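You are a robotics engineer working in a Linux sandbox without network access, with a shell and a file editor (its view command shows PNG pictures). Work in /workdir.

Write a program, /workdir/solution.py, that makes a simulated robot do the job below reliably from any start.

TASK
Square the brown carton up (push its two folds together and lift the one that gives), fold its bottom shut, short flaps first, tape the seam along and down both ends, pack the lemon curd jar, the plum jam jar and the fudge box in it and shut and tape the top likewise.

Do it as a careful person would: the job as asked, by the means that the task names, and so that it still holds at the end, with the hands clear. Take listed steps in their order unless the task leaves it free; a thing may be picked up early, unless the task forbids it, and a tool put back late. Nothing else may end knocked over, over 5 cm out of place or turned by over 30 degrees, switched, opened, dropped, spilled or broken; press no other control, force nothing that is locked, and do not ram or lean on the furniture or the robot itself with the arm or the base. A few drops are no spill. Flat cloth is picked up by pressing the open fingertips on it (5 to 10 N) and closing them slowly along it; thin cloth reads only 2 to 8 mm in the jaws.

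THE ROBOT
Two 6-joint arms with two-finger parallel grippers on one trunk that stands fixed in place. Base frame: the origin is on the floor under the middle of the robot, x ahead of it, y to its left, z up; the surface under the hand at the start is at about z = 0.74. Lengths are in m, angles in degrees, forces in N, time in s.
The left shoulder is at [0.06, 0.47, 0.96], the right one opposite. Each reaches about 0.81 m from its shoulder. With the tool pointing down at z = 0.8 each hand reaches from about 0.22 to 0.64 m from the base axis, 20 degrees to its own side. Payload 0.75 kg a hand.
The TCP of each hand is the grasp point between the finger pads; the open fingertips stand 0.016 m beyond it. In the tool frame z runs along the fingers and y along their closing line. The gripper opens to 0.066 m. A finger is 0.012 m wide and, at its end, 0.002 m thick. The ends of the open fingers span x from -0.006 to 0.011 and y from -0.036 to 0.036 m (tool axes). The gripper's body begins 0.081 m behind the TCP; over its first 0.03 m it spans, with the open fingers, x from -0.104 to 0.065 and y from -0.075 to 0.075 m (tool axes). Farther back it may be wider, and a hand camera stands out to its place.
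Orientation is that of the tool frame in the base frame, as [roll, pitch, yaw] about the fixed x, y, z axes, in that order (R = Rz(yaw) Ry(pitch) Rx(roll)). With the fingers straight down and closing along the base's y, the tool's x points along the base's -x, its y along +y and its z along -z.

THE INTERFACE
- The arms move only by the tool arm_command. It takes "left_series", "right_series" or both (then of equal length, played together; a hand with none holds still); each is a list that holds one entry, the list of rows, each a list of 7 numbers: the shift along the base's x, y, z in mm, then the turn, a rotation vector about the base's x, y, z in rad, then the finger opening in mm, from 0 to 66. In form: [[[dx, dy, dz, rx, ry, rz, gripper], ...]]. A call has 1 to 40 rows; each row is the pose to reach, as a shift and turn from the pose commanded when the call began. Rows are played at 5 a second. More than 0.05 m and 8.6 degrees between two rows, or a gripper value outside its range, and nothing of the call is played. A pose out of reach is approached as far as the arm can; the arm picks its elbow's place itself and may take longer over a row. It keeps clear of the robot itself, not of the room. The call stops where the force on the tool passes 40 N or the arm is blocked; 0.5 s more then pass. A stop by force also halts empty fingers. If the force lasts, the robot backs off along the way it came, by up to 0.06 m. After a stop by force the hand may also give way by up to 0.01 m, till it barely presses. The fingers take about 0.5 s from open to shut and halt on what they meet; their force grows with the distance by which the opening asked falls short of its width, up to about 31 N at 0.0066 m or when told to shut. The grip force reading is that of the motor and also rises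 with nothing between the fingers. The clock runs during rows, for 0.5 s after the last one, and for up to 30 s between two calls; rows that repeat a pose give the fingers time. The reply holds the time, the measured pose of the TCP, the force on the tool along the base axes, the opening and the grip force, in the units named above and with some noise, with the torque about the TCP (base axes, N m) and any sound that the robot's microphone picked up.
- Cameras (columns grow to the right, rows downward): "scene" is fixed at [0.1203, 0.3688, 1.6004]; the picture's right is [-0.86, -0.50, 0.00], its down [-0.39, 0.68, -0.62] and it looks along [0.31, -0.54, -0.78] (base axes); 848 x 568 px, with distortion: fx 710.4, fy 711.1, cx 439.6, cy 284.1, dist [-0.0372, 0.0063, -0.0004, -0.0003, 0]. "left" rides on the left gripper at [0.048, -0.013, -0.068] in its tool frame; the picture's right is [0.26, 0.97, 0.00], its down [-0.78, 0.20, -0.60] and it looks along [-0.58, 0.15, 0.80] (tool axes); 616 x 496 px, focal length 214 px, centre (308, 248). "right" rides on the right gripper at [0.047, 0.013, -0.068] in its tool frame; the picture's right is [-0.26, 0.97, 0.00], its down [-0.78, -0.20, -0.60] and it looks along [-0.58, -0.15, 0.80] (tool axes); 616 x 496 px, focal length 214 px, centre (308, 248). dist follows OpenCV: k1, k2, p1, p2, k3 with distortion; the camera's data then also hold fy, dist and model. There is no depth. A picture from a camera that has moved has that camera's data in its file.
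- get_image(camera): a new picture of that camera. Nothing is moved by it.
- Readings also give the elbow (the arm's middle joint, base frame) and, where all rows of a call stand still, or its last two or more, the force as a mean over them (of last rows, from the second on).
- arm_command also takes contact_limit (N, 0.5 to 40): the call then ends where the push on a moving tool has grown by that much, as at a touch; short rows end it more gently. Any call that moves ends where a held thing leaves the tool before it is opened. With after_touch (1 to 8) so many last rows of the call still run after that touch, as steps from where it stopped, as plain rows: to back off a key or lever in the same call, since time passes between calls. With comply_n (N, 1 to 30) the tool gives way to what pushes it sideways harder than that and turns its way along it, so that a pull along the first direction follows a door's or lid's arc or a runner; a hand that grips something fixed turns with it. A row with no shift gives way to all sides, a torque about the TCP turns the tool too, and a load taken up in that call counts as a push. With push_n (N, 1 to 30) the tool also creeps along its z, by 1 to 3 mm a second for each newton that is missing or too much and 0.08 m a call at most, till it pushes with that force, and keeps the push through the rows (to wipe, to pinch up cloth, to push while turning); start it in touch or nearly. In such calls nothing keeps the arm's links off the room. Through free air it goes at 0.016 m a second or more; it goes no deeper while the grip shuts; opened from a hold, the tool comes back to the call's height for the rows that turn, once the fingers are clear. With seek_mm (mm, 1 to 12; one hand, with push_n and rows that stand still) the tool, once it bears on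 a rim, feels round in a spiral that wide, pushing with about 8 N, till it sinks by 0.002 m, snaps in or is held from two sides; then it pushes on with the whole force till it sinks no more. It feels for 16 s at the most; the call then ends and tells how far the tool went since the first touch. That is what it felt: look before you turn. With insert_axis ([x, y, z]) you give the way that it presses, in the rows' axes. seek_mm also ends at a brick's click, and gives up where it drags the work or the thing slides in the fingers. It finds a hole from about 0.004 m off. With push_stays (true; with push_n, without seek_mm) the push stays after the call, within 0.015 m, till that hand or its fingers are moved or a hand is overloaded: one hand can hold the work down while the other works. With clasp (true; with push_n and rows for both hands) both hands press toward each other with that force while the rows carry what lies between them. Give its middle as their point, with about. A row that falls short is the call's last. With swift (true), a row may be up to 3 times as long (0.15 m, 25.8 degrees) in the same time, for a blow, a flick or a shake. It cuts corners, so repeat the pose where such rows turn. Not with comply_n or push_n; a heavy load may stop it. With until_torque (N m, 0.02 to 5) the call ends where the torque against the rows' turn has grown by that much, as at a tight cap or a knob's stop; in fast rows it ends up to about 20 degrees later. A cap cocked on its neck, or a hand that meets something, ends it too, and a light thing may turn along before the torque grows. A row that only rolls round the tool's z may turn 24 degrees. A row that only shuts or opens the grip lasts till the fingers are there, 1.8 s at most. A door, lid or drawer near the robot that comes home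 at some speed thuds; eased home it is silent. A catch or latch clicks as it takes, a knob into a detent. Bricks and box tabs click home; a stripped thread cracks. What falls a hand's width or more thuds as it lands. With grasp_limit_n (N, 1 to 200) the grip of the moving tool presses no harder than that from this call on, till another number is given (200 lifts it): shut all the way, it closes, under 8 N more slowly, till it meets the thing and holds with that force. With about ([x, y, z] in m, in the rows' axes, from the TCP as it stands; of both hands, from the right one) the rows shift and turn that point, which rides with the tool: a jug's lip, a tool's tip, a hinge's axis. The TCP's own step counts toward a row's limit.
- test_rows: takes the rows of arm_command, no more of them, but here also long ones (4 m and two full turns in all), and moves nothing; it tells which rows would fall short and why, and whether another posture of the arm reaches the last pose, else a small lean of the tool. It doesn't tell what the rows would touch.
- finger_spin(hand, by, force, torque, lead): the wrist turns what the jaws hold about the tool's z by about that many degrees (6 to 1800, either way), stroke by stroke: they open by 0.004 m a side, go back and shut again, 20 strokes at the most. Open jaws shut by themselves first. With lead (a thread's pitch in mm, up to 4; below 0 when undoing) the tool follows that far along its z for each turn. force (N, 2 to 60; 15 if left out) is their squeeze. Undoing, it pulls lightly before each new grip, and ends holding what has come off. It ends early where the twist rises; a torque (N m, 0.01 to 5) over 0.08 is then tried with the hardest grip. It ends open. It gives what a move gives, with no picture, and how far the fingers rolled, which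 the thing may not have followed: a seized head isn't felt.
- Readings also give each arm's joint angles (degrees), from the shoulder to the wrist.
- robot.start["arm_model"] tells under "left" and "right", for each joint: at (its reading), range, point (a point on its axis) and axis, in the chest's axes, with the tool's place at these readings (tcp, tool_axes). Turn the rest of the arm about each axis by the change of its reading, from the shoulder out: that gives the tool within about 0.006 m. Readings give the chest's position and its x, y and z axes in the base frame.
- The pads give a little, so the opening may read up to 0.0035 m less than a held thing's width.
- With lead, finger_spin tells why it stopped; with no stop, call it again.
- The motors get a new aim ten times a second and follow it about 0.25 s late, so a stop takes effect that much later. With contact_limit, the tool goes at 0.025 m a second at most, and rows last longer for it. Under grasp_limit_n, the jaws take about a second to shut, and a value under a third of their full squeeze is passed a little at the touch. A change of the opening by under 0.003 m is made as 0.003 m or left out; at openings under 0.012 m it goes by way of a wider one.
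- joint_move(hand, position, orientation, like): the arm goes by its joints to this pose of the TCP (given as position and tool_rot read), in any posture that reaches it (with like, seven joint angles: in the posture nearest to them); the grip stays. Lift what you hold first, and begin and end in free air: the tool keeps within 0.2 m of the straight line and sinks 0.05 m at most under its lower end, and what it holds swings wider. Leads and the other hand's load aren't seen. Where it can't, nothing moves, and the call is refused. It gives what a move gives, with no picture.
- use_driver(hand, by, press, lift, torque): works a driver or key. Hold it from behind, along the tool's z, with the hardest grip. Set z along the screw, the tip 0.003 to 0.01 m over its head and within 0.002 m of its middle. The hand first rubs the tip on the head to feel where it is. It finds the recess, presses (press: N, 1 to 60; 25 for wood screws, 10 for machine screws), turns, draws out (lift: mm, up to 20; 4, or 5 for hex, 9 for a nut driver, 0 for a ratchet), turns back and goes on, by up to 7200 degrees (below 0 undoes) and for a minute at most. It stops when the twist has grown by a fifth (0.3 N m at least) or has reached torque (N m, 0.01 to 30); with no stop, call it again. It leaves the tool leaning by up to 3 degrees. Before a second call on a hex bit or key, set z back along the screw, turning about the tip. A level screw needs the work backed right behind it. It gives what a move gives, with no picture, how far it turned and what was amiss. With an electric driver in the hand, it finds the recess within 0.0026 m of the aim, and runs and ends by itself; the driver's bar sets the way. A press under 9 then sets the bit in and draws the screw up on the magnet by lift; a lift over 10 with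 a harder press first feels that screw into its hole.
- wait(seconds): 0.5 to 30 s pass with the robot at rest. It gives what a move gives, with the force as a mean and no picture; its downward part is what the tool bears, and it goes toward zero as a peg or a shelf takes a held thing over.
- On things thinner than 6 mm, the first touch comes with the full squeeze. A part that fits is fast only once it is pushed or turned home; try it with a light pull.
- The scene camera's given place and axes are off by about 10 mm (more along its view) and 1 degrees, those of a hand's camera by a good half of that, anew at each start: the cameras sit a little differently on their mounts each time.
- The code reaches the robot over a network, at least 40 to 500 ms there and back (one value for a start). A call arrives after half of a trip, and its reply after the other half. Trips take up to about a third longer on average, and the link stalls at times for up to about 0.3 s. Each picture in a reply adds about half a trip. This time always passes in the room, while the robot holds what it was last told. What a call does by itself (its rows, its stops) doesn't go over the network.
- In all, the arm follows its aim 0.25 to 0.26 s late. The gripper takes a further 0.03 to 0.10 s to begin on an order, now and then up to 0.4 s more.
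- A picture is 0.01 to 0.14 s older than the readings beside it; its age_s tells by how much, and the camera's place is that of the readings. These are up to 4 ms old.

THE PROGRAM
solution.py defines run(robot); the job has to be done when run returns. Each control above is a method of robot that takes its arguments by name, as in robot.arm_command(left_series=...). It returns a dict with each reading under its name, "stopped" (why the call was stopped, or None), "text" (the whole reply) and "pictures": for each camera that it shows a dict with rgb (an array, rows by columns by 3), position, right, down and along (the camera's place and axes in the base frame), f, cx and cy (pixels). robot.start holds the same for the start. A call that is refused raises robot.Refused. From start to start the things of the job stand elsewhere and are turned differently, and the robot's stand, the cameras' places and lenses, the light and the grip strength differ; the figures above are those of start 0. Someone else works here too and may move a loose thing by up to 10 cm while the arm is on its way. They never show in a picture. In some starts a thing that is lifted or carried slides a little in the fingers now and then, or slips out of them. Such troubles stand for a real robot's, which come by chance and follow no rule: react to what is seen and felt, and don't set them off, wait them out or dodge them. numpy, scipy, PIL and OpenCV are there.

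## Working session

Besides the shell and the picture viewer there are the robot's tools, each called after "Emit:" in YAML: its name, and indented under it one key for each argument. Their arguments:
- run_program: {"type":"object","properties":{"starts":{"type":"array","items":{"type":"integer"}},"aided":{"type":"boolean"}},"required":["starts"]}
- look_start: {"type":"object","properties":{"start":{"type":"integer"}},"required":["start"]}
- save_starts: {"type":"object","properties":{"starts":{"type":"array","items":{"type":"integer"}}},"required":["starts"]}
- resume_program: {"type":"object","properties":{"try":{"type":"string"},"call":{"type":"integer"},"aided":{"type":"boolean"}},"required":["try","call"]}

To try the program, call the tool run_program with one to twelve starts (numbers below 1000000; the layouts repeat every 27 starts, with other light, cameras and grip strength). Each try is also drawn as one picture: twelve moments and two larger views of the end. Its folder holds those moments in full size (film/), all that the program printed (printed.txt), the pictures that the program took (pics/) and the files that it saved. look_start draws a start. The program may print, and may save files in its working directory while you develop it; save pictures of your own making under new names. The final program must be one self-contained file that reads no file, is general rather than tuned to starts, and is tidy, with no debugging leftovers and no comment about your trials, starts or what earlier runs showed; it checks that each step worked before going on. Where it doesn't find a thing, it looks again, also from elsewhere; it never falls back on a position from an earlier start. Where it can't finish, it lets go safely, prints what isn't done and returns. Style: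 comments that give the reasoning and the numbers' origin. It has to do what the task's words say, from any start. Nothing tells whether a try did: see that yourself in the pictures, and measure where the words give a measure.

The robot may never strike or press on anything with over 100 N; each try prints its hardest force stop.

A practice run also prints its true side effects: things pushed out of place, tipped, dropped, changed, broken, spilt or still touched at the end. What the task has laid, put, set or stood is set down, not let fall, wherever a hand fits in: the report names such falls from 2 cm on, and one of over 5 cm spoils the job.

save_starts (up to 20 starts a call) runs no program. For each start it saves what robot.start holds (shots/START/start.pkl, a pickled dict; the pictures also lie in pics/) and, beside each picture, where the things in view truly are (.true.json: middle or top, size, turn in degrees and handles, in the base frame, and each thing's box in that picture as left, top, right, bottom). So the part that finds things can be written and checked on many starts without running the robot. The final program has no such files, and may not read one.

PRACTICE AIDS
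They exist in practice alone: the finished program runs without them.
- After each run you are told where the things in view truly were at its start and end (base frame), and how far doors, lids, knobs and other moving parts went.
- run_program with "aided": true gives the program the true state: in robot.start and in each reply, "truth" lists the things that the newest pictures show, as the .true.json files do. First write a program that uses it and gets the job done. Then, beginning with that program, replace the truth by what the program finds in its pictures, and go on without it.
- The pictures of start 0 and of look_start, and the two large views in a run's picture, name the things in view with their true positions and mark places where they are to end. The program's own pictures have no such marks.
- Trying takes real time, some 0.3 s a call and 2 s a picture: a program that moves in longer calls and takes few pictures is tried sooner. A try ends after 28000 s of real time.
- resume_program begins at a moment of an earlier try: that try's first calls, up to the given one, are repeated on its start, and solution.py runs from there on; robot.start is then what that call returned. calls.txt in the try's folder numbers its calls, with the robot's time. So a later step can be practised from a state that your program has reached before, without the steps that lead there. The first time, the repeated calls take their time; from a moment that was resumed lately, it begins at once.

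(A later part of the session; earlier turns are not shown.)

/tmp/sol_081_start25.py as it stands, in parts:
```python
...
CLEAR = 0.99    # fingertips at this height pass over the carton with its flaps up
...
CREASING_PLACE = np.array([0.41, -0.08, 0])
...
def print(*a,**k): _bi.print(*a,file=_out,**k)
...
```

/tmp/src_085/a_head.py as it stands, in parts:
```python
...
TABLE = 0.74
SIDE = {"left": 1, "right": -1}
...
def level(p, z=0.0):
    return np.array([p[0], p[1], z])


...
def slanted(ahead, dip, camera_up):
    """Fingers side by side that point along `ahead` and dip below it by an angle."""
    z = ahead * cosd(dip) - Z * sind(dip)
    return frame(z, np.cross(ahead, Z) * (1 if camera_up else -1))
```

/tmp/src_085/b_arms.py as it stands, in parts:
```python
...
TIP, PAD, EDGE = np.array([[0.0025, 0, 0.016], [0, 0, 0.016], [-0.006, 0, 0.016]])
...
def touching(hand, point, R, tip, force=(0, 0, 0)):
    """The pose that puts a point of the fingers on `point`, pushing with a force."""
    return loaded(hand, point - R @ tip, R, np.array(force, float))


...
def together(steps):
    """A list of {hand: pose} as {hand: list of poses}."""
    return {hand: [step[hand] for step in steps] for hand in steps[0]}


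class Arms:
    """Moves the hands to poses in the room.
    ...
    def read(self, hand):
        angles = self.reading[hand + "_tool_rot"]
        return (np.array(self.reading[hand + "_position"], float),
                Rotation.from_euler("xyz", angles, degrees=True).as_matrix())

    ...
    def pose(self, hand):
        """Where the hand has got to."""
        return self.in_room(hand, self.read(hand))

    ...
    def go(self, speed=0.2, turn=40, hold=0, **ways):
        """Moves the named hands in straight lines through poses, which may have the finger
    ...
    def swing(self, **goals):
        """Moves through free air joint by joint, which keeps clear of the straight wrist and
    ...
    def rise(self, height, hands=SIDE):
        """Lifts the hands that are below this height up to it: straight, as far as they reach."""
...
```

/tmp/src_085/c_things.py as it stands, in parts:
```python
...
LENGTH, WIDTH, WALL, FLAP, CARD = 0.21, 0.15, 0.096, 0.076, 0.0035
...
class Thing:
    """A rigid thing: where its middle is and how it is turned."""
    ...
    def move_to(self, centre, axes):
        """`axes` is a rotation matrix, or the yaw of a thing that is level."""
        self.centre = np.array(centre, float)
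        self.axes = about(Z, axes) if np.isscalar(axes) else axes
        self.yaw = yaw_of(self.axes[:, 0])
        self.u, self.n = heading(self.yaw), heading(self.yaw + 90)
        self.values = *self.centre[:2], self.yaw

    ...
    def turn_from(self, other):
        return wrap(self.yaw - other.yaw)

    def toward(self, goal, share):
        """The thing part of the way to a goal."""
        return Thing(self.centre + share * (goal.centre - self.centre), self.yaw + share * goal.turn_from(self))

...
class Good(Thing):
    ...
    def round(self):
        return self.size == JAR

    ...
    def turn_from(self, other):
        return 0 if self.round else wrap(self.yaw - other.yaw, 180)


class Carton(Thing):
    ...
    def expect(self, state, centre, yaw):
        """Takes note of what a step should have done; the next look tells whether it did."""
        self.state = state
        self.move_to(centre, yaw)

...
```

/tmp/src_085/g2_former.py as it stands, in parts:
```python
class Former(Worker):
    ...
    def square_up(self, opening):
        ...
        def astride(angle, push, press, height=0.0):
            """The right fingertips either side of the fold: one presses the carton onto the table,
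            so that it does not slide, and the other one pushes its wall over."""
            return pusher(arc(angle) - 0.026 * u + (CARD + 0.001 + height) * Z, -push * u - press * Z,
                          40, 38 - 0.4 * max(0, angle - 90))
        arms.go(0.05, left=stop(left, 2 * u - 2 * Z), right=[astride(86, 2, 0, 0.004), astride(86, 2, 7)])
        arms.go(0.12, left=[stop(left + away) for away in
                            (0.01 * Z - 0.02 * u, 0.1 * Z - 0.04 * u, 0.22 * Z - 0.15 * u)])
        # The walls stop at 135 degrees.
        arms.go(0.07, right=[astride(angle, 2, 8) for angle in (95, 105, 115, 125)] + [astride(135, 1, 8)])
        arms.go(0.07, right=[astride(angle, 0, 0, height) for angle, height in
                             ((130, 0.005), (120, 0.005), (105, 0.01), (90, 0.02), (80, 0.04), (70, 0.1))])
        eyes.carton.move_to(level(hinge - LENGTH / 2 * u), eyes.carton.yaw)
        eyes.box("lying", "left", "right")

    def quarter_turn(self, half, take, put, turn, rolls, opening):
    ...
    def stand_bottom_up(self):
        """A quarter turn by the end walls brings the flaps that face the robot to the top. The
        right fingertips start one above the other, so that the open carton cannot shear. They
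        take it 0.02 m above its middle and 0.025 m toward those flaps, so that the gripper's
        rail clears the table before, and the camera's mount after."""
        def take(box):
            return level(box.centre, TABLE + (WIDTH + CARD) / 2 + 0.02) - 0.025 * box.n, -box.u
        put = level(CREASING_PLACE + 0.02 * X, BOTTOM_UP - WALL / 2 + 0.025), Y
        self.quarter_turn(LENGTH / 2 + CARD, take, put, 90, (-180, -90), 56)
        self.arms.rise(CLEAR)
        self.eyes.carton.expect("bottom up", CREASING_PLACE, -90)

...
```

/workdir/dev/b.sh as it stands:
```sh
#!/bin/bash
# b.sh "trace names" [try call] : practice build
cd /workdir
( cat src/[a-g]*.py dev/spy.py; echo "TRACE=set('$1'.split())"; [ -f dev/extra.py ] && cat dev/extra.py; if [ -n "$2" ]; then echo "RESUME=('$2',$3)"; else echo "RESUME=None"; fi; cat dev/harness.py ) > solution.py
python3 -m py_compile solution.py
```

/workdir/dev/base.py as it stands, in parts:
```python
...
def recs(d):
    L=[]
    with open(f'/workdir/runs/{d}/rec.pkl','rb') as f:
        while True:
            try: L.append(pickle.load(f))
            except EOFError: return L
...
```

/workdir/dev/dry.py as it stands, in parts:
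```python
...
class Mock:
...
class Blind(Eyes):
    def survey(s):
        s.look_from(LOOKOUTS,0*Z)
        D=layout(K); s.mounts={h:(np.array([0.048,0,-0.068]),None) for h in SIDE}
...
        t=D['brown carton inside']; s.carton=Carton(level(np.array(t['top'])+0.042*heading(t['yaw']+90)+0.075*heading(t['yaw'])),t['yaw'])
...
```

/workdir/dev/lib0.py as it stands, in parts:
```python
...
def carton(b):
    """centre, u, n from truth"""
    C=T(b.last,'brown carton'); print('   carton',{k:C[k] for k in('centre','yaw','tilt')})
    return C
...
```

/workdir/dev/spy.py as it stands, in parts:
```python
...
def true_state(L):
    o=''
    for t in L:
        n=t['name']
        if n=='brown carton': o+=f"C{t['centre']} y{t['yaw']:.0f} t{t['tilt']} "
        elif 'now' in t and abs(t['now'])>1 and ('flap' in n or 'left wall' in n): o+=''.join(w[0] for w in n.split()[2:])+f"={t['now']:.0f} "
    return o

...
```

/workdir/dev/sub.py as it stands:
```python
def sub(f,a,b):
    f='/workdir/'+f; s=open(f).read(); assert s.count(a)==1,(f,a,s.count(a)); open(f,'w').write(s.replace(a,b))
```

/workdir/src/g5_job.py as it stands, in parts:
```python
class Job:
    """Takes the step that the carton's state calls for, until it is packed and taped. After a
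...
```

```bash
cd /workdir && cat dev/base.py | head -40; cat > /tmp/q.py <<'E'
exec(open('/workdir/dev/base.py').read())
import sys
for run in ['086_start13','086_start12','086_start14']:
    R=recs(run)
    k=[i for i,(n,kw,r) in enumerate(R) if any(t['name']=='brown carton left wall' and t.get('now',0)>120 for t in r.get('truth',[]))]
    print(run,k)
    for i in range(k[0]-4,k[0]+3):
        n,kw,r=R[i]
        L=r.get('truth',[])
        print(i,n,np.round(r['right_position'],3),np.round(r['right_tool_rot']),np.round(r['right_wrist_force']),r['right_gripper_width'],[(t['name'][13:],t['centre'] if 'centre' in t else '',t.get('yaw'),t.get('now')) for t in L if t['name'] in('brown carton','brown carton left wall')])
E
python3 /tmp/q.py
```

```text
import sys,glob,pickle,json
exec(''.join(open(f).read() for f in sorted(glob.glob('/workdir/src/[a-g]*.py'))))
np.set_printoptions(precision=3, suppress=True, linewidth=200)
def layout(K):
    D={}
    for c in ('scene','left','right'):
        for t in json.load(open(f'/workdir/shots/{K}/pics/000_{c}.true.json'))['things']: D[t['name']]=t
    return D
def recs(d):
    L=[]
    with open(f'/workdir/runs/{d}/rec.pkl','rb') as f:
        while True:
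            try: L.append(pickle.load(f))
            except EOFError: return L
def looks(d):
    L=[]
    with open(f'/workdir/runs/{d}/looks.pkl','rb') as f:
        while True:
            try: L.append(pickle.load(f))
            except (EOFError,pickle.UnpicklingError): return L
086_start13 [129]
125 arm_command [ 0.414 -0.295  0.822] [143.   1. 179.] [  3. -14.   1.] 0.0099 [('', [0.408, -0.043, 0.742], -88.0, None), ('left wall', [0.407, -0.002, 0.783], None, 29.8)]
126 arm_command [ 0.416 -0.175  0.9  ] [143.   2. 179.] [-5. -6.  1.] 0.0109 [('', [0.411, -0.044, 0.743], -86.0, None), ('left wall', [0.404, 0.058, 0.821], None, 86.1)]
127 arm_command [ 0.421 -0.17   0.888] [144.   2. 179.] [-2. -7.  7.] 0.0394 [('', [0.415, -0.074, 0.745], -85.0, None), ('left wall', [0.405, 0.05, 0.822], None, 104.9)]
128 arm_command [ 0.414 -0.16   0.888] [ 144.    2. -180.] [-3. -2.  4.] 0.0398 [('', [0.405, -0.065, 0.742], -84.0, None), ('left wall', [0.393, 0.06, 0.816], None, 103.9)]
129 arm_command [ 0.413 -0.038  0.859] [ 160.    3. -179.] [-7. -9. 13.] 0.0398 [('', [0.412, -0.02, 0.742], -87.0, None), ('left wall', [0.403, 0.139, 0.796], None, 135.0)]
130 arm_command [ 0.416 -0.198  0.98 ] [143.   2. 179.] [-0.  1. -4.] 0.0398 [('', [0.359, 0.002, 0.742], -59.0, None), ('left wall', [0.311, 0.082, 0.818], None, 79.2)]Traceback (most recent call last):
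  File "/tmp/q.py", line 10, in <module>
    print(i,n,np.round(r['right_position'],3),np.round(r['right_tool_rot']),np.round(r['right_wrist_force']),r['right_gripper_width'],[(t['name'][13:],t['centre'] if 'centre' in t else '',t.get('yaw'),t.get('now')) for t in L if t['name'] in('brown carton','brown carton left wall')])
                       ~^^^^^^^^^^^^^^^^^^
KeyError: 'right_position'
```

```bash
cd /workdir && cat > /tmp/q.py <<'E'
exec(open('/workdir/dev/base.py').read())
import sys
for d in sorted(glob.glob('/workdir/runs/08[2-6]_start*')):
    run=d.split('/')[-1]
    if not glob.glob(d+'/rec.pkl'): continue
    R=recs(run)
    k=[i for i,(n,kw,r) in enumerate(R) if any(t['name']=='brown carton left wall' and t.get('now',0)>120 for t in r.get('truth',[]))]
    if not k: continue
    o=run+' '
    for i in range(k[0]-3,k[0]+2):
        n,kw,r=R[i]
        L={t['name']:t for t in r.get('truth',[])}
        c=L.get('brown carton'); w=L.get('brown carton left wall')
        if c and w: o+=f"| {int(c['centre'][0]*1000)} {int(c['centre'][1]*1000)} y{c['yaw']:.0f} a{w['now']:.0f} "
        else: o+='| ? '
    print(o)
E
python3 /tmp/q.py
```

```text
082_start28 | 411 -37 y-90 a86 | 416 -67 y-88 a105 | 415 -66 y-88 a107 | 427 -18 y-92 a135 | 424 -17 y-92 a79 
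082_start29 | 404 -53 y-92 a86 | 407 -85 y-91 a106 | 403 -77 y-91 a104 | 409 -32 y-93 a135 | 408 -30 y-92 a78 
082_start30 | 392 -64 y-89 a86 | 395 -91 y-88 a104 | 390 -79 y-89 a101 | 396 -44 y-90 a135 | 394 -37 y-89 a78 
082_start32 | 396 -58 y-86 a86 | 401 -92 y-86 a108 | 398 -89 y-87 a107 | 399 -36 y-87 a135 | 406 -61 y-88 a77 
082_start33 | 408 -4 y-91 a87 | 408 -44 y-91 a112 | 407 -44 y-92 a110 | 412 18 y-92 a135 | 415 -5 y-92 a78 
082_start35 | 407 -50 y-92 a87 | 409 -86 y-91 a109 | 404 -78 y-92 a107 | 411 -27 y-93 a135 | 409 -26 y-92 a79 
082_start37 | 373 -45 y-87 a87 | 379 -79 y-86 a108 | 374 -68 y-86 a104 | 375 -24 y-87 a135 | 380 -31 y-87 a76 
086_start12 | 404 -39 y-92 a86 | 405 -71 y-92 a107 | 399 -63 y-91 a105 | 406 -16 y-92 a135 | 410 -32 y-92 a77 
086_start13 | 411 -44 y-86 a86 | 415 -74 y-85 a105 | 405 -65 y-84 a104 | 412 -20 y-87 a135 | 359 2 y-59 a79 
086_start14 | 389 15 y-84 a87 | 397 -14 y-83 a105 | 390 -10 y-84 a105 | 388 37 y-85 a135 | 385 36 y-84 a81 
086_start15 | 398 -52 y-91 a87 | 401 -89 y-90 a109 | 397 -75 y-90 a105 | 403 -28 y-92 a135 | 401 -24 y-91 a79 
086_start16 | 396 8 y-85 a87 | 401 -14 y-85 a102 | 397 -15 y-86 a105 | 398 30 y-86 a135 | 394 27 y-86 a81 
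086_start17 | 399 -48 y-90 a86 | 404 -79 y-89 a106 | 399 -74 y-89 a105 | 405 -27 y-91 a135 | 402 -25 y-90 a79 
086_start18 | 400 -19 y-88 a86 | 405 -53 y-88 a108 | 399 -46 y-88 a106 | 405 3 y-90 a135 | 403 2 y-89 a80 
```

```bash
cd /workdir && cat > dev/extra.py <<'E'
_p2=Arms.play
def _split(s,rows,**kw):
    if REC.n==129:
        n=len(rows['right'])
        for i in range(0,n,3):
            _p2(s,{'right':rows['right'][i:i+3]},**kw)
            print(i,n,np.round(s.pose('right')[0],3),np.round(s.reading['right_wrist_force']),true_state(s.reading.get('truth',[])))
        raise SystemExit
    _p2(s,rows,**kw)
Arms.play=_split
E
bash dev/b.sh none 086_start13 129; grep -a "moved\|Trouble" runs/0[0-8]*_start13/out.txt | grep -v 086 | head; ls -d runs/*_start13
```

```text
Trouble: the carton is not where it was
Trouble: a pose was out of reach
Trouble: a pose was out of reach
Trouble: a pose was out of reach
Trouble: a pose was out of reach
Trouble: a pose was out of reach
Trouble: a pose was out of reach
Trouble: a pose was out of reach
Trouble: a pose was out of reach
Trouble: a pose was out of reach
runs/086_start13
```

Emit:
resume_program:
  try: "086_start13"
  call: 129
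  aided: true

```text
start 13: the program ran to its end; ended at 233 s after 7 calls; force stops 0; side effects: none; picture: runs/087_start13/film.png
truly, at the start (base frame, m): brown carton middle [0.472, -0.096, 0.742], turned -91.0 degrees; lemon curd jar middle [0.579, 0.043, 0.772], turned 123.0 degrees; brown carton inside top [0.43, -0.095, 0.818], turned -91.0 degrees; plum jam jar middle [0.304, 0.055, 0.772], turned 7.0 degrees; fudge box middle [0.456, 0.077, 0.757], turned -31.0 degrees; brown carton back wall middle [0.469, -0.246, 0.751], turned to 178.0 degrees (shut 90.0, open 0.0); brown carton back bottom flap middle [0.383, -0.244, 0.751], turned to 0.0 degrees (shut 90.0, open 0.0); brown carton back top flap middle [0.555, -0.248, 0.751], turned to 0.0 degrees (shut 90.0, open 0.0); brown carton front bottom flap middle [0.386, -0.095, 0.742], turned to 0.0 degrees (shut 90.0, open 0.0); brown carton left wall middle [0.472, -0.066, 0.748], turned to 2.0 degrees (shut 90.0, open 0.0); brown carton front top flap middle [0.558, -0.098, 0.742], turned to 0.0 degrees (shut 90.0, open 0.0); brown carton left bottom flap middle [0.39, -0.065, 0.748], turned to 0.0 degrees (shut 90.0, open 0.0); brown carton left top flap middle [0.555, -0.068, 0.748], turned to 0.0 degrees (shut 90.0, open 0.0); red tape gun middle [0.478, -0.551, 0.769], turned 15.0 degrees
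truly, at the end (base frame, m): brown carton middle [0.417, -0.051, 0.742], turned -88.0 degrees; lemon curd jar middle [0.371, -0.738, 0.772], turned -43.0 degrees; brown carton inside top [0.375, -0.053, 0.818], turned -88.0 degrees; plum jam jar middle [0.368, -0.849, 0.772], turned -113.0 degrees; fudge box middle [0.479, -0.736, 0.757], turned -163.0 degrees; brown carton back wall middle [0.418, -0.064, 0.895], turned to 94.9 degrees (shut 90.0, open 0.0); brown carton right wall middle [0.421, -0.164, 0.818], turned to 85.1 degrees (shut 90.0, open 0.0); brown carton back bottom flap middle [0.331, -0.067, 0.895], turned to 0.0 degrees (shut 90.0, open 0.0); brown carton back top flap middle [0.504, -0.061, 0.895], turned to 0.0 degrees (shut 90.0, open 0.0); brown carton right bottom flap middle [0.339, -0.167, 0.818], turned to -0.0 degrees (shut 90.0, open 0.0); brown carton right top flap middle [0.503, -0.161, 0.818], turned to -0.0 degrees (shut 90.0, open 0.0); brown carton left wall middle [0.414, 0.049, 0.819], turned to 85.1 degrees (shut 90.0, open 0.0); brown carton left bottom flap middle [0.331, 0.046, 0.819], turned to 0.0 degrees (shut 90.0, open 0.0); brown carton left top flap middle [0.496, 0.052, 0.819], turned to 0.0 degrees (shut 90.0, open 0.0); brown carton front bottom flap middle [0.331, -0.054, 0.742], turned to 0.6 degrees (shut 90.0, open 0.0); red tape gun middle [0.478, -0.551, 0.769], turned 15.0 degrees
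truly, parts that move: brown carton back wall turns from 90 (shut) to 0 (open) degrees: 178 at the start, 45 to 178 on the way, 94.9 at the end; brown carton back bottom flap turns from 90 (shut) to 0 (open) degrees: 0 at the start, 0 to 0 on the way, 0 at the end; brown carton back top flap turns from 90 (shut) to 0 (open) degrees: 0 at the start, 0 to 0 on the way, 0 at the end; brown carton front bottom flap turns from 90 (shut) to 0 (open) degrees: 0 at the start, 0 to 0.6 on the way, 0.6 at the end; brown carton left wall turns from 90 (shut) to 0 (open) degrees: 2 at the start, 2 to 135 on the way, 85.1 at the end; brown carton front top flap turns from 90 (shut) to 0 (open) degrees: 0 at the start, 0 to 1.6 on the way, 1.1 at the end; brown carton left bottom flap turns from 90 (shut) to 0 (open) degrees: 0 at the start, 0 to 0 on the way, 0 at the end; brown carton left top flap turns from 90 (shut) to 0 (open) degrees: 0 at the start, 0 to 0 on the way, 0 at the end
```

```bash
cd /workdir && sed -n '/live from/,$p' runs/087_start13/out.txt | cut -c1-200
```

```text
======== live from here
0 20 [ 0.406 -0.053  0.866] [ 7.  8. -1.] C[0.41, -0.021, 0.746] y-89 t2 ftf=1 lw=132 
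3 20 [ 0.409 -0.089  0.883] [ 8.  7. -1.] C[0.414, -0.018, 0.742] y-90 t1 ftf=1 lw=116 
6 20 [ 0.408 -0.123  0.897] [ 7.  6. -3.] C[0.414, 0.009, 0.744] y-90 t1 lw=91 ftf=1 
9 20 [ 0.409 -0.152  0.908] [ 8.  5. -3.] C[0.416, -0.022, 0.75] y-90 t4 lw=88 ftf=1 
12 20 [ 0.41  -0.177  0.928] [ 6.  4. -3.] C[0.417, -0.05, 0.743] y-89 t1 lw=86 ftf=1 
15 20 [ 0.406 -0.193  0.957] [-0.  0. -5.] C[0.417, -0.051, 0.742] y-88 t0 lw=85 ftf=1 
18 20 [ 0.408 -0.202  0.979] [ 1.  2. -5.] C[0.417, -0.051, 0.742] y-88 t0 lw=85 ftf=1 
END {} 233.1 {'left': array([ 1.115,  0.021,  0.   , -0.064, -1.616, -0.768, -1.155]), 'right': array([-0.893, -0.854,  0.   ,  1.212,  1.158,  2.398,  0.076])}
```

```bash
cd /workdir && rm dev/extra.py; cat dev/dry.py dev/dry_patch.py dev/mock.py | head -150
```

```text
# dry.py layouts... : kinematic dry run with a perfect robot and blind eyes
exec(open('/workdir/dev/base.py').read())
import inspect,collections
class Mock:
    class Refused(Exception): pass
    def __init__(s,K):
        s.start=pickle.load(open(f'/workdir/shots/{K}/start.pkl','rb')); s.r={k:v for k,v in s.start.items() if k!='pictures'}; s.t=0; s.n=0; s.worst={}; s.q={}
    def arm_command(s,**kw):
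        st=[f for f in inspect.stack(0) if isinstance(f.frame.f_locals.get('self'),(Worker,Job,Eyes))]; where='<'.join(f'{f.function}:{f.lineno}' for f in st[:2]); s.r=dict(s.r); s.n+=1
        for h in SIDE:
            if h+'_series' not in kw: continue
            p0=np.array(s.r[h+'_position']); R0=Rotation.from_euler('xyz',s.r[h+'_tool_rot'],degrees=True).as_matrix(); rows=np.array(kw[h+'_series'][0]); pp,Rp=p0,R0
            for row in rows:
                p,R=p0+row[:3]/1000,from_vector(row[3:6])@R0
                assert np.linalg.norm(p-pp)<0.0501 and np.linalg.norm(to_vector(R@Rp.T))<0.1501 and 0<=row[6]<=66,where
                pp,Rp=p,R; m=J.arms.comfort(h,(p,R))
                if m<5:
                    try: q=inverse(h,p,R)[JOINTS]; kind=['stretch','straight','q1','q2','q4','q5','q6','q7'][np.argmin([(0.605-np.linalg.norm(p-HAND*R[:,2]-shoulder(h)))/0.002,q[4]-8,*np.minimum(q-LOW,HIGH-q)])]
                    except Trouble: kind='far'
                    k=h[0]+' '+where+' '+kind; s.worst[k]=round(min(m,s.worst.get(k,99)))
            w=row[6]
            if w==0 and 'grasp_limit_n' in kw: w=next((1000*J.eyes.goods[f.frame.f_locals['name']].width if f.function=='pick' else 21 for f in st if f.function in('pick','fetch_gun')),3); s.q[h]=w
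            elif w==0: w=s.q.get(h,0)
            else: s.q[h]=0
            s.r[h+'_position']=p; s.r[h+'_tool_rot']=Rotation.from_matrix(R).as_euler('xyz',degrees=True); s.r[h+'_gripper_width']=w/1000
        s.t+=len(rows)/5+0.7; s.r.update(text='heard: snap, rip',stopped=None,time=s.t); return s.r
    def wait(s,**kw): return s.r
    def get_image(s,camera): return {'pictures':{camera:None}}
class Blind(Eyes):
    def survey(s):
        s.look_from(LOOKOUTS,0*Z)
        D=layout(K); s.mounts={h:(np.array([0.048,0,-0.068]),None) for h in SIDE}
        for n,t in zip(PACKING,('fudge box','lemon curd jar','plum jam jar')): s.goods[n]=Good(D[t]['centre'],D[t]['yaw'],SIZES[n][0])
        t=D.get('red tape gun',{'centre':[0.5,-0.6,0.769],'yaw':0}); s.gun=Thing(t['centre'],t['yaw'],GUN)
        t=D['brown carton inside']; s.carton=Carton(level(np.array(t['top'])+0.042*heading(t['yaw']+90)+0.075*heading(t['yaw'])),t['yaw'])
    def box(s,state,*h,steady=True):
        if state=='flat' and not steady and (len(h)==2 or int(K)%2): s.carton.move_to(s.carton.centre,-90)
        s.carton.state=state; s.carton.flaps=STATES[state][2]; s.carton.angle=STATES[state][1]; return s.carton
    def good(s,name,*a): return s.goods[name]
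    def gun_on_table(s): return s.gun
    def gun_in_hand(s): pass
    def roller(s): return 0*Z
    def strip(s,*a): return np.ones(3)
    def tape_on(s,*a): return 1
    def look_over(s,*a): raise SystemExit
    def look_for_gun(s): s.look_from(LOOKOUTS[::2],next(s.shifts),['right'])
Eyes=Blind
_T0=Trouble
exec(open('/workdir/dev/dry_patch.py').read())
ALL=collections.defaultdict(list)
for K in (range(27) if sys.argv[1]=='all' else sys.argv[1:]):
    rob=Mock(K); J=Job(rob)
    try: J.work()
    except BaseException as e:
        import traceback; print(K,'FAILED',traceback.format_exc()[-160:] if not isinstance(e,SystemExit) else '')
    for k,v in rob.worst.items(): ALL[k].append((K,v))
    print(K,round(rob.t),end='; ')
print()
for k,v in ALL.items(): print(k,v if len(v)<6 else (len(v),min(x[1] for x in v)))
import re as _re
_src=open('/workdir/src/g2_former.py').read().replace('< span - 0.006','< span + 1').replace('abs(span() - half) > 0.01','False').replace('half = span()','pass').replace('> left[2] + 0.00','> left[2] + 9.00')
exec(compile(_src,'former','exec'))
_mg=Packer.move_good
def _mg2(s,hand,name,pose,there):
    g=s.eyes.goods[name]; off=np.linalg.norm(level(pose[0]-g.centre))
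    if off>0.005 or 'v' in os.environ.get('DRY',''): print(f'<{K} {hand} {name} off {off:.3f} tilt {np.degrees(np.arccos(-pose[1][2,2])):.0f} to {there.centre[:2]}>')
    _mg(s,hand,name,pose,there)
import os
Packer.move_good=_mg2
_dr=Former.drag
def _dr2(s,spots,goal):
    print(''.join(h[0] for h in spots),end=' '); _dr(s,spots,goal)
Former.drag=_dr2
_roll=Taper.roll
def _roll2(s,along,height,lean,push=0.0,press=0.0):
    _roll(s,along,height,lean,push,press); s.lead=0
    return np.array([along,0,height-(0.01 if along<-0.115 and press else 0)])
Taper.roll=_roll2
if os.environ.get('TB'):
    import traceback
    _ti=Trouble.__init__
    def _ti2(s,*a):
        Exception.__init__(s,*a)
        st=traceback.extract_stack()
        if not any(f.name in('comfort','arm_command') for f in st): print([f'{f.name}:{f.lineno}' for f in st[-9:-1]])
    Trouble.__init__=_ti2
"""mock.py start : dry-run solution.py kinematically (perfect tracking), checks limits"""
import sys,pickle,os,numpy as np,json,importlib.util,io
from scipy.spatial.transform import Rotation as Rot
sys.path.insert(0,'/workdir/dev'); import lib0
LO=np.array([-175,-104,-1,2,-175,-105,-175]);HI=np.array([175,70,1,178,175,126,175])
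class Refused(Exception): pass
class Mock:
    Refused=Refused
    def __init__(s,start):
        s.start=start; s.cur=dict(start); s.n=0; s.t=0
        s.P={h:(np.array(start[h+'_position']),Rot.from_euler('xyz',start[h+'_tool_rot'],degrees=True).as_matrix()) for h in('left','right')}
        s.q={h:np.array(start[h+'_joint angles'],float) for h in s.P}
    def rep(s):
        r=dict(s.cur); r['stopped']=None; r['text']=''; r['time']=round(s.t,1); return r
    def arm_command(s,**kw):
        s.n+=1
        for h in s.P:
            if h+'_series' not in kw: continue
            rows=np.array(kw[h+'_series'][0]); p0,R0=s.P[h]; pp,Rp=p0,R0; bad=set()
            assert 1<=len(rows)<=40
            for r in rows:
                p=p0+r[:3]/1000; R=Rot.from_rotvec(r[3:6]).as_matrix()@R0
                d=Rot.from_matrix(Rp.T@R); a=np.degrees(d.magnitude())
                if np.linalg.norm(p-pp)>0.0501 or a>8.61: bad.add(f'step {np.linalg.norm(p-pp):.3f} {a:.1f}')
                c=[lib0.ik(h,p,R,f) for f in(0,1)]
                if c[0] is None: bad.add('reach')
                else:
                    un=[s.q[h]+(q-s.q[h]+180)%360-180 for q in c]
                    q=min(un,key=lambda q:np.abs(q-s.q[h]).max())
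                    if np.abs(q-s.q[h]).max()>35: bad.add(f'jump {np.abs(q-s.q[h]).max():.0f}')
                    for i in np.nonzero((q<LO)|(q>HI))[0]: bad.add(f'q{i+1} limit')
                    if q[3]<35: bad.add('stretched')
                    s.q[h]=q
                pp,Rp=p,R
            s.P[h]=(p,R); s.cur[h+'_position']=list(p); s.cur[h+'_tool_rot']=list(Rot.from_matrix(R).as_euler('xyz',degrees=True)); s.cur[h+'_joint angles']=list(np.round(s.q[h]).astype(int).tolist()); s.cur[h+'_gripper_width']=rows[-1,6]/1000
            if bad: print('MOCK call',s.n,h,bad,np.round(s.q[h]),file=sys.stderr)
        s.t+=0.5+0.2*len(rows)
        return s.rep()
    def get_image(s,camera): s.n+=1; return dict(stopped=None,text='',pictures={camera:s.start['pictures'][camera]},truth=s.start['truth'])
    def wait(s,seconds): s.n+=1; s.t+=seconds; return s.rep()
if __name__=='__main__':
    st=sys.argv[1]; start=pickle.load(open(f'/workdir/shots/{st}/start.pkl','rb')); L={}
    for c in('scene','left','right'):
        for t in json.load(open(f'/workdir/shots/{st}/pics/000_{c}.true.json'))['things']: L[t['name']]=t
    start['truth']=list(L.values())
    os.makedirs('/tmp/mock',exist_ok=True); os.chdir('/tmp/mock')
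    src=open('/workdir/solution.py').read(); g={}
    import re; src=re.sub(r'\nRESUME=.*','\nRESUME=None',src)
    exec(compile(src,'solution.py','exec'),g); m=Mock(start); g['run'](m); print('mock done',m.n,'calls',round(m.t),'s')
```

```bash
cd /workdir && cat > dev/feas.py <<'E'
import sys
src=open('/workdir/dev/dry.py').read().split('ALL=collections')[0]
sys.argv=['x','0']; exec(src)
K=0
def trial(fn,x,y,yaw,state='lying'):
    global J
    rob=Mock(0); J=Job(rob); J.eyes.survey(); J.eyes.carton.expect(state,(x,y,0),yaw); rob.worst={}
    try: fn(J)
    except Trouble as e: return -99,'far'
    if not rob.worst: return 5,''
    k=min(rob.worst,key=rob.worst.get); return rob.worst[k],k
E
cat > /tmp/f1.py <<'E'
exec(open('/workdir/dev/feas.py').read())
for x in (0.32,0.40,0.48):
  for y in (-0.15,-0.06,0.03,0.1):
    print(x,y,[(yaw,)+(lambda r:(r[0],r[1][:1]+r[1].split(' ')[-1]))(trial(lambda J:J.former.stand_bottom_up(),x,y,yaw)) for yaw in (-120,-105,-90,-78,-65)])
E
time python3 /tmp/f1.py
```

```text
0.32 -0.15 [(-120, -1, 'rq4'), (-105, 5, ''), (-90, 5, ''), (-78, 1, 'lq7'), (-65, -4, 'lq7')]
0.32 -0.06 [(-120, 3, 'rq6'), (-105, 5, ''), (-90, 5, ''), (-78, -3, 'lq7'), (-65, -5, 'lq7')]
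0.32 0.03 [(-120, -5, 'rq5'), (-105, 5, ''), (-90, -1, 'lq7'), (-78, -5, 'lq7'), (-65, -5, 'lq7')]
0.32 0.1 [(-120, -3, 'rq5'), (-105, 5, ''), (-90, -3, 'lq7'), (-78, -5, 'lq7'), (-65, -4, 'lq7')]
0.4 -0.15 [(-120, -4, 'lq2'), (-105, 5, ''), (-90, 5, ''), (-78, 5, ''), (-65, -4, 'lq7')]
0.4 -0.06 [(-120, 5, ''), (-105, 5, ''), (-90, 5, ''), (-78, 5, 'lq7'), (-65, -3, 'lq7')]
0.4 0.03 [(-120, 5, ''), (-105, 5, ''), (-90, 5, ''), (-78, 1, 'lq7'), (-65, -5, 'lq7')]
0.4 0.1 [(-120, 2, 'rq5'), (-105, 5, ''), (-90, 5, ''), (-78, -2, 'lq7'), (-65, -5, 'lq7')]
0.48 -0.15 [(-120, -99, 'ffar'), (-105, 0, 'lq2'), (-90, 5, ''), (-78, 5, ''), (-65, -6, 'rq2')]
0.48 -0.06 [(-120, -99, 'ffar'), (-105, 5, ''), (-90, 5, ''), (-78, 5, ''), (-65, -7, 'rq2')]
0.48 0.03 [(-120, -10, 'lq2'), (-105, 5, ''), (-90, 5, ''), (-78, 5, ''), (-65, -99, 'ffar')]
0.48 0.1 [(-120, -6, 'lq2'), (-105, 5, ''), (-90, 5, ''), (-78, 1, 'rq2'), (-65, -99, 'ffar')]
real	0m10.201s
user	0m9.944s
sys	0m0.195s
```

```bash
cd /workdir && cat > /tmp/e.py <<'E'
exec(open('dev/sub.py').read())
sub('src/g2_former.py','''        arms.go(0.07, right=[astride(angle, 0, 0, height) for angle, height in
                             ((130, 0.005), (120, 0.005), (105, 0.01), (90, 0.02), (80, 0.04), (70, 0.1))])
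        eyes.carton.move_to(level(hinge - LENGTH / 2 * u), eyes.carton.yaw)
        eyes.box("lying", "left", "right")
''','''        # Some press stays on along the way back, or the walls' spring would shoot the carton away.
        arms.go(0.07, right=[astride(angle, 0, 4) for angle in (125, 115, 105, 95, 88)]
                + [astride(85, 0, 0, 0.02), astride(70, 0, 0, 0.1)])
        eyes.carton.move_to(level(hinge - LENGTH / 2 * u), eyes.carton.yaw)
        eyes.box("lying", "left", "right", steady=False)

    def straighten(self):
        """Turns the lying carton to a yaw at which both wrists can roll with it: one hand pushes on
        the near flap of an end wall, and the other one on the far flap of the opposite wall."""
        arms, box, goal = self.arms, self.eyes.carton, Thing(self.eyes.carton.centre, -97)
        if abs(goal.turn_from(box)) < 17:
            return

        def pushing(f, gap=0.0, z=TABLE + 0.1):
            now, lever = box.toward(goal, f), -0.09 * np.sign(goal.turn_from(box))
            return {hand: (*touching(hand, level(now.centre + side * (lever * now.n - (LENGTH / 2 + CARD + gap) * now.u), z),
                                     slanted(side * goal.u, 35, True), TIP), 0) for hand, side in SIDE.items()}
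        arms.rise(CLEAR)
        arms.swing(**pushing(0, 0.04, CLEAR))
        arms.go(0.12, **pushing(0, 0.04))
        arms.go(0.05, **together([pushing(f) for f in np.linspace(0, 1, 5)]))
        arms.go(0.12, **together([pushing(1, 0.04), pushing(1, 0.04, CLEAR)]))
        box.move_to(goal.centre, goal.yaw)
        self.eyes.box("lying", "left", "right", steady=False)
''')
sub('src/g2_former.py','''        put = level(CREASING_PLACE + 0.02 * X''','''        self.straighten()
        put = level(CREASING_PLACE + 0.02 * X''')
E
python3 /tmp/e.py; cat > /tmp/f1.py <<'E'
exec(open('/workdir/dev/feas.py').read())
for x in (0.32,0.40,0.48):
  for y in (-0.15,-0.06,0.03,0.1):
    print(x,y,[(yaw,)+(lambda r:(r[0],r[1][:6]+r[1].split(' ')[-1]))(trial(lambda J:J.former.stand_bottom_up(),x,y,yaw)) for yaw in (-135,-120,-112,-81,-65,-50)])
E
time python3 /tmp/f1.py
```

```text
0.32 -0.15 [(-135, 5, ''), (-120, 5, ''), (-112, 5, ''), (-81, 3, 'l quarq7'), (-65, 5, ''), (-50, 5, '')]
0.32 -0.06 [(-135, 5, ''), (-120, 5, ''), (-112, 5, ''), (-81, -1, 'l quarq7'), (-65, 5, ''), (-50, 5, '')]
0.32 0.03 [(-135, 5, ''), (-120, 5, ''), (-112, 5, ''), (-81, -5, 'l quarq7'), (-65, 5, ''), (-50, 5, '')]
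0.32 0.1 [(-135, 4, 'l quarq7'), (-120, 4, 'l quarq7'), (-112, 5, ''), (-81, -4, 'l quarq7'), (-65, 4, 'l quarq7'), (-50, 4, 'l quarq7')]
0.4 -0.15 [(-135, 5, ''), (-120, 5, ''), (-112, 5, ''), (-81, 5, ''), (-65, 5, ''), (-50, 5, '')]
0.4 -0.06 [(-135, 5, ''), (-120, 5, ''), (-112, 5, ''), (-81, 5, ''), (-65, 5, ''), (-50, 5, '')]
0.4 0.03 [(-135, 5, ''), (-120, 5, ''), (-112, 5, ''), (-81, 3, 'l quarq7'), (-65, 5, ''), (-50, 5, '')]
0.4 0.1 [(-135, 5, ''), (-120, 5, ''), (-112, 5, ''), (-81, 1, 'l quarq7'), (-65, 5, ''), (-50, 5, '')]
0.48 -0.15 [(-135, 5, ''), (-120, 5, ''), (-112, -99, 'farfar'), (-81, 5, ''), (-65, -99, 'farfar'), (-50, -99, 'farfar')]
0.48 -0.06 [(-135, 5, ''), (-120, 5, ''), (-112, 1, 'l quarq2'), (-81, 5, ''), (-65, -99, 'farfar'), (-50, -99, 'farfar')]
0.48 0.03 [(-135, 5, ''), (-120, 5, ''), (-112, 5, ''), (-81, 5, ''), (-65, 5, ''), (-50, 5, '')]
0.48 0.1 [(-135, 5, ''), (-120, 5, ''), (-112, 5, ''), (-81, 4, 'r quarq2'), (-65, 5, ''), (-50, 5, '')]
real	0m14.597s
user	0m14.584s
sys	0m0.162s
```

```bash
cd /workdir && sed -i 's/if abs(goal.turn_from(box)) < 17:/if abs(goal.turn_from(box)) < 15:/' src/g2_former.py && bash dev/b.sh "straighten" 086_start13 143
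```

```text
(no output)
```

Emit:
resume_program:
  try: "086_start13"
  call: 143
  aided: true

```text
start 13: the program ran to its end; ended at 1477 s after 563 calls; force stops 4, the hardest at 50 N; side effects: gift carton back is still touched; picture: runs/088_start13/film.png
truly, at the start (base frame, m): brown carton middle [0.472, -0.096, 0.742], turned -91.0 degrees; lemon curd jar middle [0.579, 0.043, 0.772], turned 123.0 degrees; brown carton inside top [0.43, -0.095, 0.818], turned -91.0 degrees; plum jam jar middle [0.304, 0.055, 0.772], turned 7.0 degrees; fudge box middle [0.456, 0.077, 0.757], turned -31.0 degrees; brown carton back wall middle [0.469, -0.246, 0.751], turned to 178.0 degrees (shut 90.0, open 0.0); brown carton back bottom flap middle [0.383, -0.244, 0.751], turned to 0.0 degrees (shut 90.0, open 0.0); brown carton back top flap middle [0.555, -0.248, 0.751], turned to 0.0 degrees (shut 90.0, open 0.0); brown carton front bottom flap middle [0.386, -0.095, 0.742], turned to 0.0 degrees (shut 90.0, open 0.0); brown carton left wall middle [0.472, -0.066, 0.748], turned to 2.0 degrees (shut 90.0, open 0.0); brown carton front top flap middle [0.558, -0.098, 0.742], turned to 0.0 degrees (shut 90.0, open 0.0); brown carton left bottom flap middle [0.39, -0.065, 0.748], turned to 0.0 degrees (shut 90.0, open 0.0); brown carton left top flap middle [0.555, -0.068, 0.748], turned to 0.0 degrees (shut 90.0, open 0.0); red tape gun middle [0.478, -0.551, 0.769], turned 15.0 degrees
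truly, at the end (base frame, m): brown carton middle [0.357, -0.017, 0.79], turned -109.0 degrees; lemon curd jar middle [0.266, 0.008, 0.775], turned 166.0 degrees; plum jam jar middle [0.329, -0.01, 0.775], turned 93.0 degrees; fudge box middle [0.269, -0.058, 0.765], turned -21.0 degrees; brown carton left wall middle [0.319, 0.106, 0.79], turned to 87.5 degrees (shut 90.0, open 0.0); red tape gun middle [0.602, -0.238, 0.792], turned -174.0 degrees; brown carton left top flap middle [0.308, 0.069, 0.831], turned to 94.7 degrees (shut 90.0, open 0.0); brown carton right wall middle [0.248, -0.096, 0.79], turned to 87.5 degrees (shut 90.0, open 0.0); brown carton right top flap middle [0.259, -0.059, 0.835], turned to 88.6 degrees (shut 90.0, open 0.0); brown carton back top flap middle [0.236, 0.018, 0.865], turned to 45.5 degrees (shut 90.0, open 0.0); brown carton front top flap middle [0.329, -0.008, 0.862], turned to 50.2 degrees (shut 90.0, open 0.0)
truly, parts that move: brown carton back wall turns from 90 (shut) to 0 (open) degrees: 178 at the start, 45 to 178 on the way, 92.5 at the end; brown carton back bottom flap turns from 90 (shut) to 0 (open) degrees: 0 at the start, 0 to 90.5 on the way, 90 at the end; brown carton back top flap turns from 90 (shut) to 0 (open) degrees: 0 at the start, -53.9 to 90.3 on the way, 45.5 at the end; brown carton front bottom flap turns from 90 (shut) to 0 (open) degrees: 0 at the start, -2.1 to 90.5 on the way, 90 at the end; brown carton left wall turns from 90 (shut) to 0 (open) degrees: 2 at the start, 2 to 135 on the way, 87.5 at the end; brown carton front top flap turns from 90 (shut) to 0 (open) degrees: 0 at the start, -63.1 to 90.4 on the way, 50.2 at the end; brown carton left bottom flap turns from 90 (shut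) to 0 (open) degrees: 0 at the start, 0 to 169 on the way, 89.7 at the end; brown carton left top flap turns from 90 (shut) to 0 (open) degrees: 0 at the start, 0 to 167.2 on the way, 94.7 at the end
```

```bash
cd /workdir && sed -n '/live from/,$p' runs/088_start13/out.txt | grep -av "look good\|NO good" | cut -c1-210 | head -90
```

```text
======== live from here
[143] NO carton flat lrlrlr s0.12 u91 [  0.406  -0.034 -64.366] d[ 40 -24] -5.0 ang [ 1  0 -1  0  0] | C[0.359, 0.002, 0.742] y-59 t0 lw=79 ftf=1 
[143] look carton lying lrlrlr s0.97 u5 [  0.363  -0.011 -60.466] d[-3 -1] -1.1 ang [79  0 -1  1  0] | C[0.359, 0.002, 0.742] y-59 t0 lw=79 ftf=1 
[143] look gun  lrlrlr s0.94 u6 [ 0.467 -0.549 13.667] d[-11   2] -1 tilt 0 z 0.769
[144] straighten:1446 l [370 176 995] e[-1 -1 -3] F[ 8 -2  0] w0 r [ 357 -200 1000] e[1 0 3] F[4 0 2] w0  lw=79 
[145] straighten:1447 l [368 176 855] e[-3 -1  8] F[2 0 3] w0 r [ 357 -199  856] e[ 2  1 10] F[1 0 3] w0  lw=79 
[146] straighten:1448 l [466 104 847] e[-2  4  0] F[-8  3  3] w0 r [ 259 -125  846] e[ 0 -2 -1] F[ 4  4 -6] w0  lw=74 
[147] straighten:1449 l [471 140 983] e[ -1   0 -14] F[-1 -1 -4] w0 r [ 253 -165  993] e[-1 -2 -4] F[ 0  1 -5] w0  lw=74 
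[149] look carton lying lr s0.92 u11 [  0.384  -0.008 -98.521] d[-4 -7] -1.0 ang [74  0  0  0  0] | C[0.391, 0.019, 0.742] y-98 t0 lw=74 ftf=1 
[153] look carton lying lr s0.95 u9 [  0.385  -0.005 -99.208] d[-3 -4] -1.6 ang [74  0  0  0  0] | lw=74 C[0.391, 0.019, 0.742] y-98 t0 ftf=1 
[163] look carton bottom up lr s0.96 u1 [  0.404  -0.079 -88.419] d[-2 -4] -0.6 ang [88  0  0  0 -1] | lw=88 btf=1 
[173] look carton creased lr s0.97 u4 [  0.398  -0.078 -89.179] d[-3 -4] -1.1 ang [88  0 94  2 94] | lbf=95 rbf=94 lw=88 fbf=-1 ftf=2 
[175] look carton creased r s0.87 u3 [  0.396  -0.079 -90.167] d[-5 -5] -2.0 ang [88 -2 94  1 94] | C[0.324, -0.073, 0.864] y-88 t90 fbf=-1 lbf=95 rbf=94 lw=88 
[183] look carton creased lr s0.90 u2 [  0.393  -0.081 -19.556] d[-3 -5] -0.4 ang [88  1 93  0 94] | C[0.367, -0.148, 0.864] y-19 t90 lbf=95 rbf=94 lw=87 
[189] look carton bottom shut lr s0.96 u2 [  0.391  -0.084 -18.944] d[-2 -6] -1.5 ang [88 90 94 90 94] | C[0.367, -0.15, 0.864] y-18 t90 lbf=95 bbf=90 fbf=90 lw=87 rbf=94 
[192] look gun  r s0.92 u3 [ 0.468 -0.553 13.721] d[-10  -2] -1 tilt 0 z 0.769
[194] look gun  r s0.88 u1 [ 0.469 -0.553 14.253] d[-9 -2] -1 tilt 0 z 0.769
[203] look gun_in_hand  r s0.82 u1 [  -8    0   -2   -2 -117   -7] 
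[204] look carton bottom shut l s0.90 u1 [  0.392  -0.083 -19.469] d[-2 -5] -2.1 ang [88 90 94 90 94] | C[0.367, -0.15, 0.864] y-18 t90 lbf=95 bbf=90 fbf=90 lw=87 rbf=94 
[207] look gun_in_hand  r s0.81 u0 [ 0  0  0  2 -5  5] 
[210] look roller  l s0.76 u0 [0 1 8 0 0 0] 
[215] heard ['roll', 'start_strip'] rip
[216] heard ['roll', 'start_strip'] rip
[217] heard ['roll', 'start_strip'] rip
[226] heard ['roll', 'start_strip'] rip
[227] heard ['roll', 'start_strip'] rip
[229] heard ['roll', 'finish_strip'] rip
[230] heard ['roll', 'finish_strip'] rip
[231] heard ['roll', 'finish_strip'] rip
[232] heard ['roll', 'finish_strip'] rip
[233] heard ['roll', 'finish_strip'] rip
[234] heard ['roll', '<genexpr>'] rip
[239] heard ['roll', 'finish_strip'] rip
[241] heard ['roll', 'finish_strip'] rip
[243] heard ['roll', 'finish_strip'] snap
[258] look gun  r s0.92 u1 [ 0.472 -0.548 13.756] d[-10  -1] -1 tilt 0 z 0.769
[261] look carton bottom shut lr s0.94 u7 [  0.399  -0.082 -17.403] d[ 3 -2] -0.8 ang [88 90 94 90 94] | C[0.371, -0.153, 0.864] y-17 t90 lbf=95 lw=88 rbf=94 fbf=90 bbf=90 
[263] STRIP near ..7##### ##########9999888776 988892.. far
[267] look carton bottom shut lr s0.79 u6 [  0.394  -0.083 -17.639] d[-2 -2] -1.0 ang [88 90 94 90 94] | C[0.371, -0.153, 0.864] y-17 t90 fbf=90 bbf=90 rbf=94 lbf=95 lw=88 
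[276] look carton on end lr s0.77 u3 [  0.362  -0.07  -17.749] d[-2 -2] -1.2 ang [88 90 94 90 94] | C[0.342, -0.142, 0.849] y73 t93 fbf=90 bbf=90 rbf=93 lbf=94 lw=88 
[286] look carton upright lr s0.93 u4 [  0.391  -0.082 -19.195] d[-1 -4] -0.6 ang [92  1  1  0  0] | C[0.37, -0.152, 0.79] y161 t90 bbf=90 lw=88 rbf=91 lbf=92 fbf=90 
[289] look carton spread lr s0.93 u4 [  0.39   -0.084 -19.265] d[ 1 -3] -0.7 ang [ 92 -48  -1 -54   0] | C[0.367, -0.154, 0.79] y161 t90 btf=-54 ftf=-48 bbf=90 lw=88 fbf=90 rbf=91 lbf=92 
[302] look carton spread r s0.91 u0 [  0.384  -0.087 -16.81 ] d[-4 -6] 1.8 ang [ 90 -54  -1 -55   1] | C[0.367, -0.154, 0.79] y161 t90 ftf=-48 btf=-54 lw=88 lbf=92 bbf=90 fbf=90 rbf=91 
[323] look carton spread r s0.93 u4 [  0.386  -0.084 -19.297] d[-3 -3] -0.7 ang [ 92 -51   0 -51   1] | C[0.368, -0.154, 0.79] y161 t90 ftf=-48 btf=-54 lw=88 fbf=90 bbf=90 lbf=92 rbf=90 
[349] look carton spread r s0.89 u5 [  0.381  -0.083 -18.8  ] d[-5 -4] -0.2 ang [ 92 -50  -1 -55   2] | C[0.365, -0.153, 0.79] y162 t90 ftf=-48 btf=-54 lw=88 bbf=90 fbf=90 lbf=90 rbf=90 
[366] look carton spread lr s0.91 u3 [  0.38   -0.084 -21.194] d[ 0 -5] -1.0 ang [ 92 -48  -1 -54   0] | C[0.357, -0.152, 0.79] y160 t90 ftf=-48 btf=-54 fbf=90 lw=88 bbf=90 rbf=90 lbf=90 
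[378] look carton half shut r s0.94 u4 [  0.37   -0.086 -22.012] d[-7 -3] 0.6 ang [ 93 -47  93 -55  85] | C[0.35, -0.155, 0.79] y158 t90 rtf=90 btf=-54 rbf=90 bbf=90 ftf=-48 ltf=95 fbf=90 lbf=90 lw=87 
[386] look carton shut lr s0.97 u3 [  0.38   -0.095 -22.835] d[-3 -4] -1.1 ang [92 90 94 90 94] | C[0.358, -0.163, 0.79] y158 t90 rtf=90 btf=90 ftf=90 rbf=90 bbf=90 ltf=95 fbf=90 lbf=90 lw=87 
[389] look gun  r s0.92 u4 [ 0.473 -0.547 14.601] d[-9  0] -0 tilt 0 z 0.769
[391] look gun  r s0.87 u2 [ 0.475 -0.547 15.22 ] d[-7  0] 0 tilt 0 z 0.769
[400] look gun_in_hand  r s0.83 u1 [  -7    0   -1   -2 -119   -7] 
[401] look carton shut l s0.89 u2 [  0.382  -0.096 -23.457] d[-2 -5] -1.7 ang [92 90 94 90 94] | C[0.358, -0.163, 0.79] y158 t90 rtf=90 btf=90 ftf=90 rbf=90 ltf=95 bbf=90 fbf=90 lbf=90 lw=87 
[403] TROUBLE in ['bring_gun', 'lay_strip', 'tape'] 1800 stopped in row 8 (right hand): the held thing left the tool; the commanded pose is now the measured one
[403] heard ['bring_gun', 'lay_strip'] thud
Once more, since stopped in row 8 (right hand): the held thing left the tool; the commanded pose is now the measured one
[408] NO gun  rr s0.00 u0 [ 0.475 -0.547 15.22 ] d[-127 -309] 9 tilt 90 z 0.792
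[411] NO gun  r s0.00 u0 [ 0.475 -0.547 15.22 ] d[-127 -309] 9 tilt 90 z 0.792
Once more, since the gun is not to be seen
[416] NO gun  rr s0.00 u0 [ 0.475 -0.547 15.22 ] d[-127 -309] 9 tilt 90 z 0.792
[419] NO gun  r s0.00 u0 [ 0.475 -0.547 15.22 ] d[-127 -309] 9 tilt 90 z 0.792
Once more, since the gun is not to be seen
[424] NO gun  rr s0.00 u0 [ 0.475 -0.547 15.22 ] d[-127 -309] 9 tilt 90 z 0.792
[427] NO gun  r s0.00 u0 [ 0.475 -0.547 15.22 ] d[-127 -309] 9 tilt 90 z 0.792
Once more, since the gun is not to be seen
[432] NO gun  rr s0.00 u0 [ 0.475 -0.547 15.22 ] d[-127 -309] 9 tilt 90 z 0.792
[435] NO gun  r s0.00 u0 [ 0.475 -0.547 15.22 ] d[-127 -309] 9 tilt 90 z 0.792
Trouble: the gun is not to be seen
[446] look carton shut lrlrlr s0.88 u6 [  0.381  -0.102 -22.932] d[ -2 -12] -1.2 ang [92 90 94 90 92] | C[0.358, -0.163, 0.79] y158 t90 btf=46 rtf=89 ftf=50 ltf=95 lw=87 rbf=90 bbf=90 fbf=90 lbf=90 
[446] NO gun  lrlrlr s0.00 u0 [ 0.475 -0.547 15.22 ] 
[448] TROUBLE in ['hold_seam', 'lay_strip', 'tape'] 1791 stopped in row 7 (left hand): the force on the tool passed its limit at 40 N (the readings are from after the stop); the commanded pose is now the measur
Once more, since stopped in row 7 (left hand): the force on the tool passed its limit at 40 N (the readings are from after the stop); the commanded pose is now the measured one
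[453] NO gun  rr s0.00 u0 [ 0.475 -0.547 15.22 ] d[-127 -309] 9 tilt 90 z 0.792
[458] NO gun  r s0.00 u0 [ 0.475 -0.547 15.22 ] d[-127 -309] 9 tilt 90 z 0.792
Once more, since the gun is not to be seen
[463] NO gun  rr s0.00 u0 [ 0.475 -0.547 15.22 ] d[-127 -309] 9 tilt 90 z 0.792
[466] NO gun  r s0.00 u0 [ 0.475 -0.547 15.22 ] d[-127 -309] 9 tilt 90 z 0.792
Once more, since the gun is not to be seen
[471] NO gun  rr s0.00 u0 [ 0.475 -0.547 15.22 ] d[-127 -309] 9 tilt 90 z 0.792
[474] NO gun  r s0.00 u0 [ 0.475 -0.547 15.22 ] d[-127 -309] 9 tilt 90 z 0.792
Once more, since the gun is not to be seen
[479] NO gun  rr s0.00 u0 [ 0.475 -0.547 15.22 ] d[-127 -309] 9 tilt 90 z 0.792
[482] NO gun  r s0.00 u0 [ 0.475 -0.547 15.22 ] d[-127 -309] 9 tilt 90 z 0.792
Trouble: the gun is not to be seen
[493] look carton shut lrlrlr s0.91 u8 [ 0.382 -0.08  -1.466] d[-2 -9] -0.9 ang [92 90 93 90 94] | C[0.387, -0.148, 0.79] y180 t90 btf=46 ftf=50 rtf=89 ltf=95 lw=87 bbf=90 rbf=90 lbf=90 fbf=90 
[493] NO gun  lrlrlr s0.00 u0 [ 0.475 -0.547 15.22 ] 
[495] TROUBLE in ['hold_seam', 'lay_strip', 'tape'] 1791 stopped in row 7 (left hand): the force on the tool passed its limit at 40 N (the readings are from after the stop); the commanded pose is now the measur
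Once more, since stopped in row 7 (left hand): the force on the tool passed its limit at 40 N (the readings are from after the stop); the commanded pose is now the measured one
[500] NO gun  rr s0.00 u0 [ 0.475 -0.547 15.22 ] d[-127 -309] 9 tilt 90 z 0.792
[503] NO gun  r s0.00 u0 [ 0.475 -0.547 15.22 ] d[-127 -309] 9 tilt 90 z 0.792
Once more, since the gun is not to be seen
```

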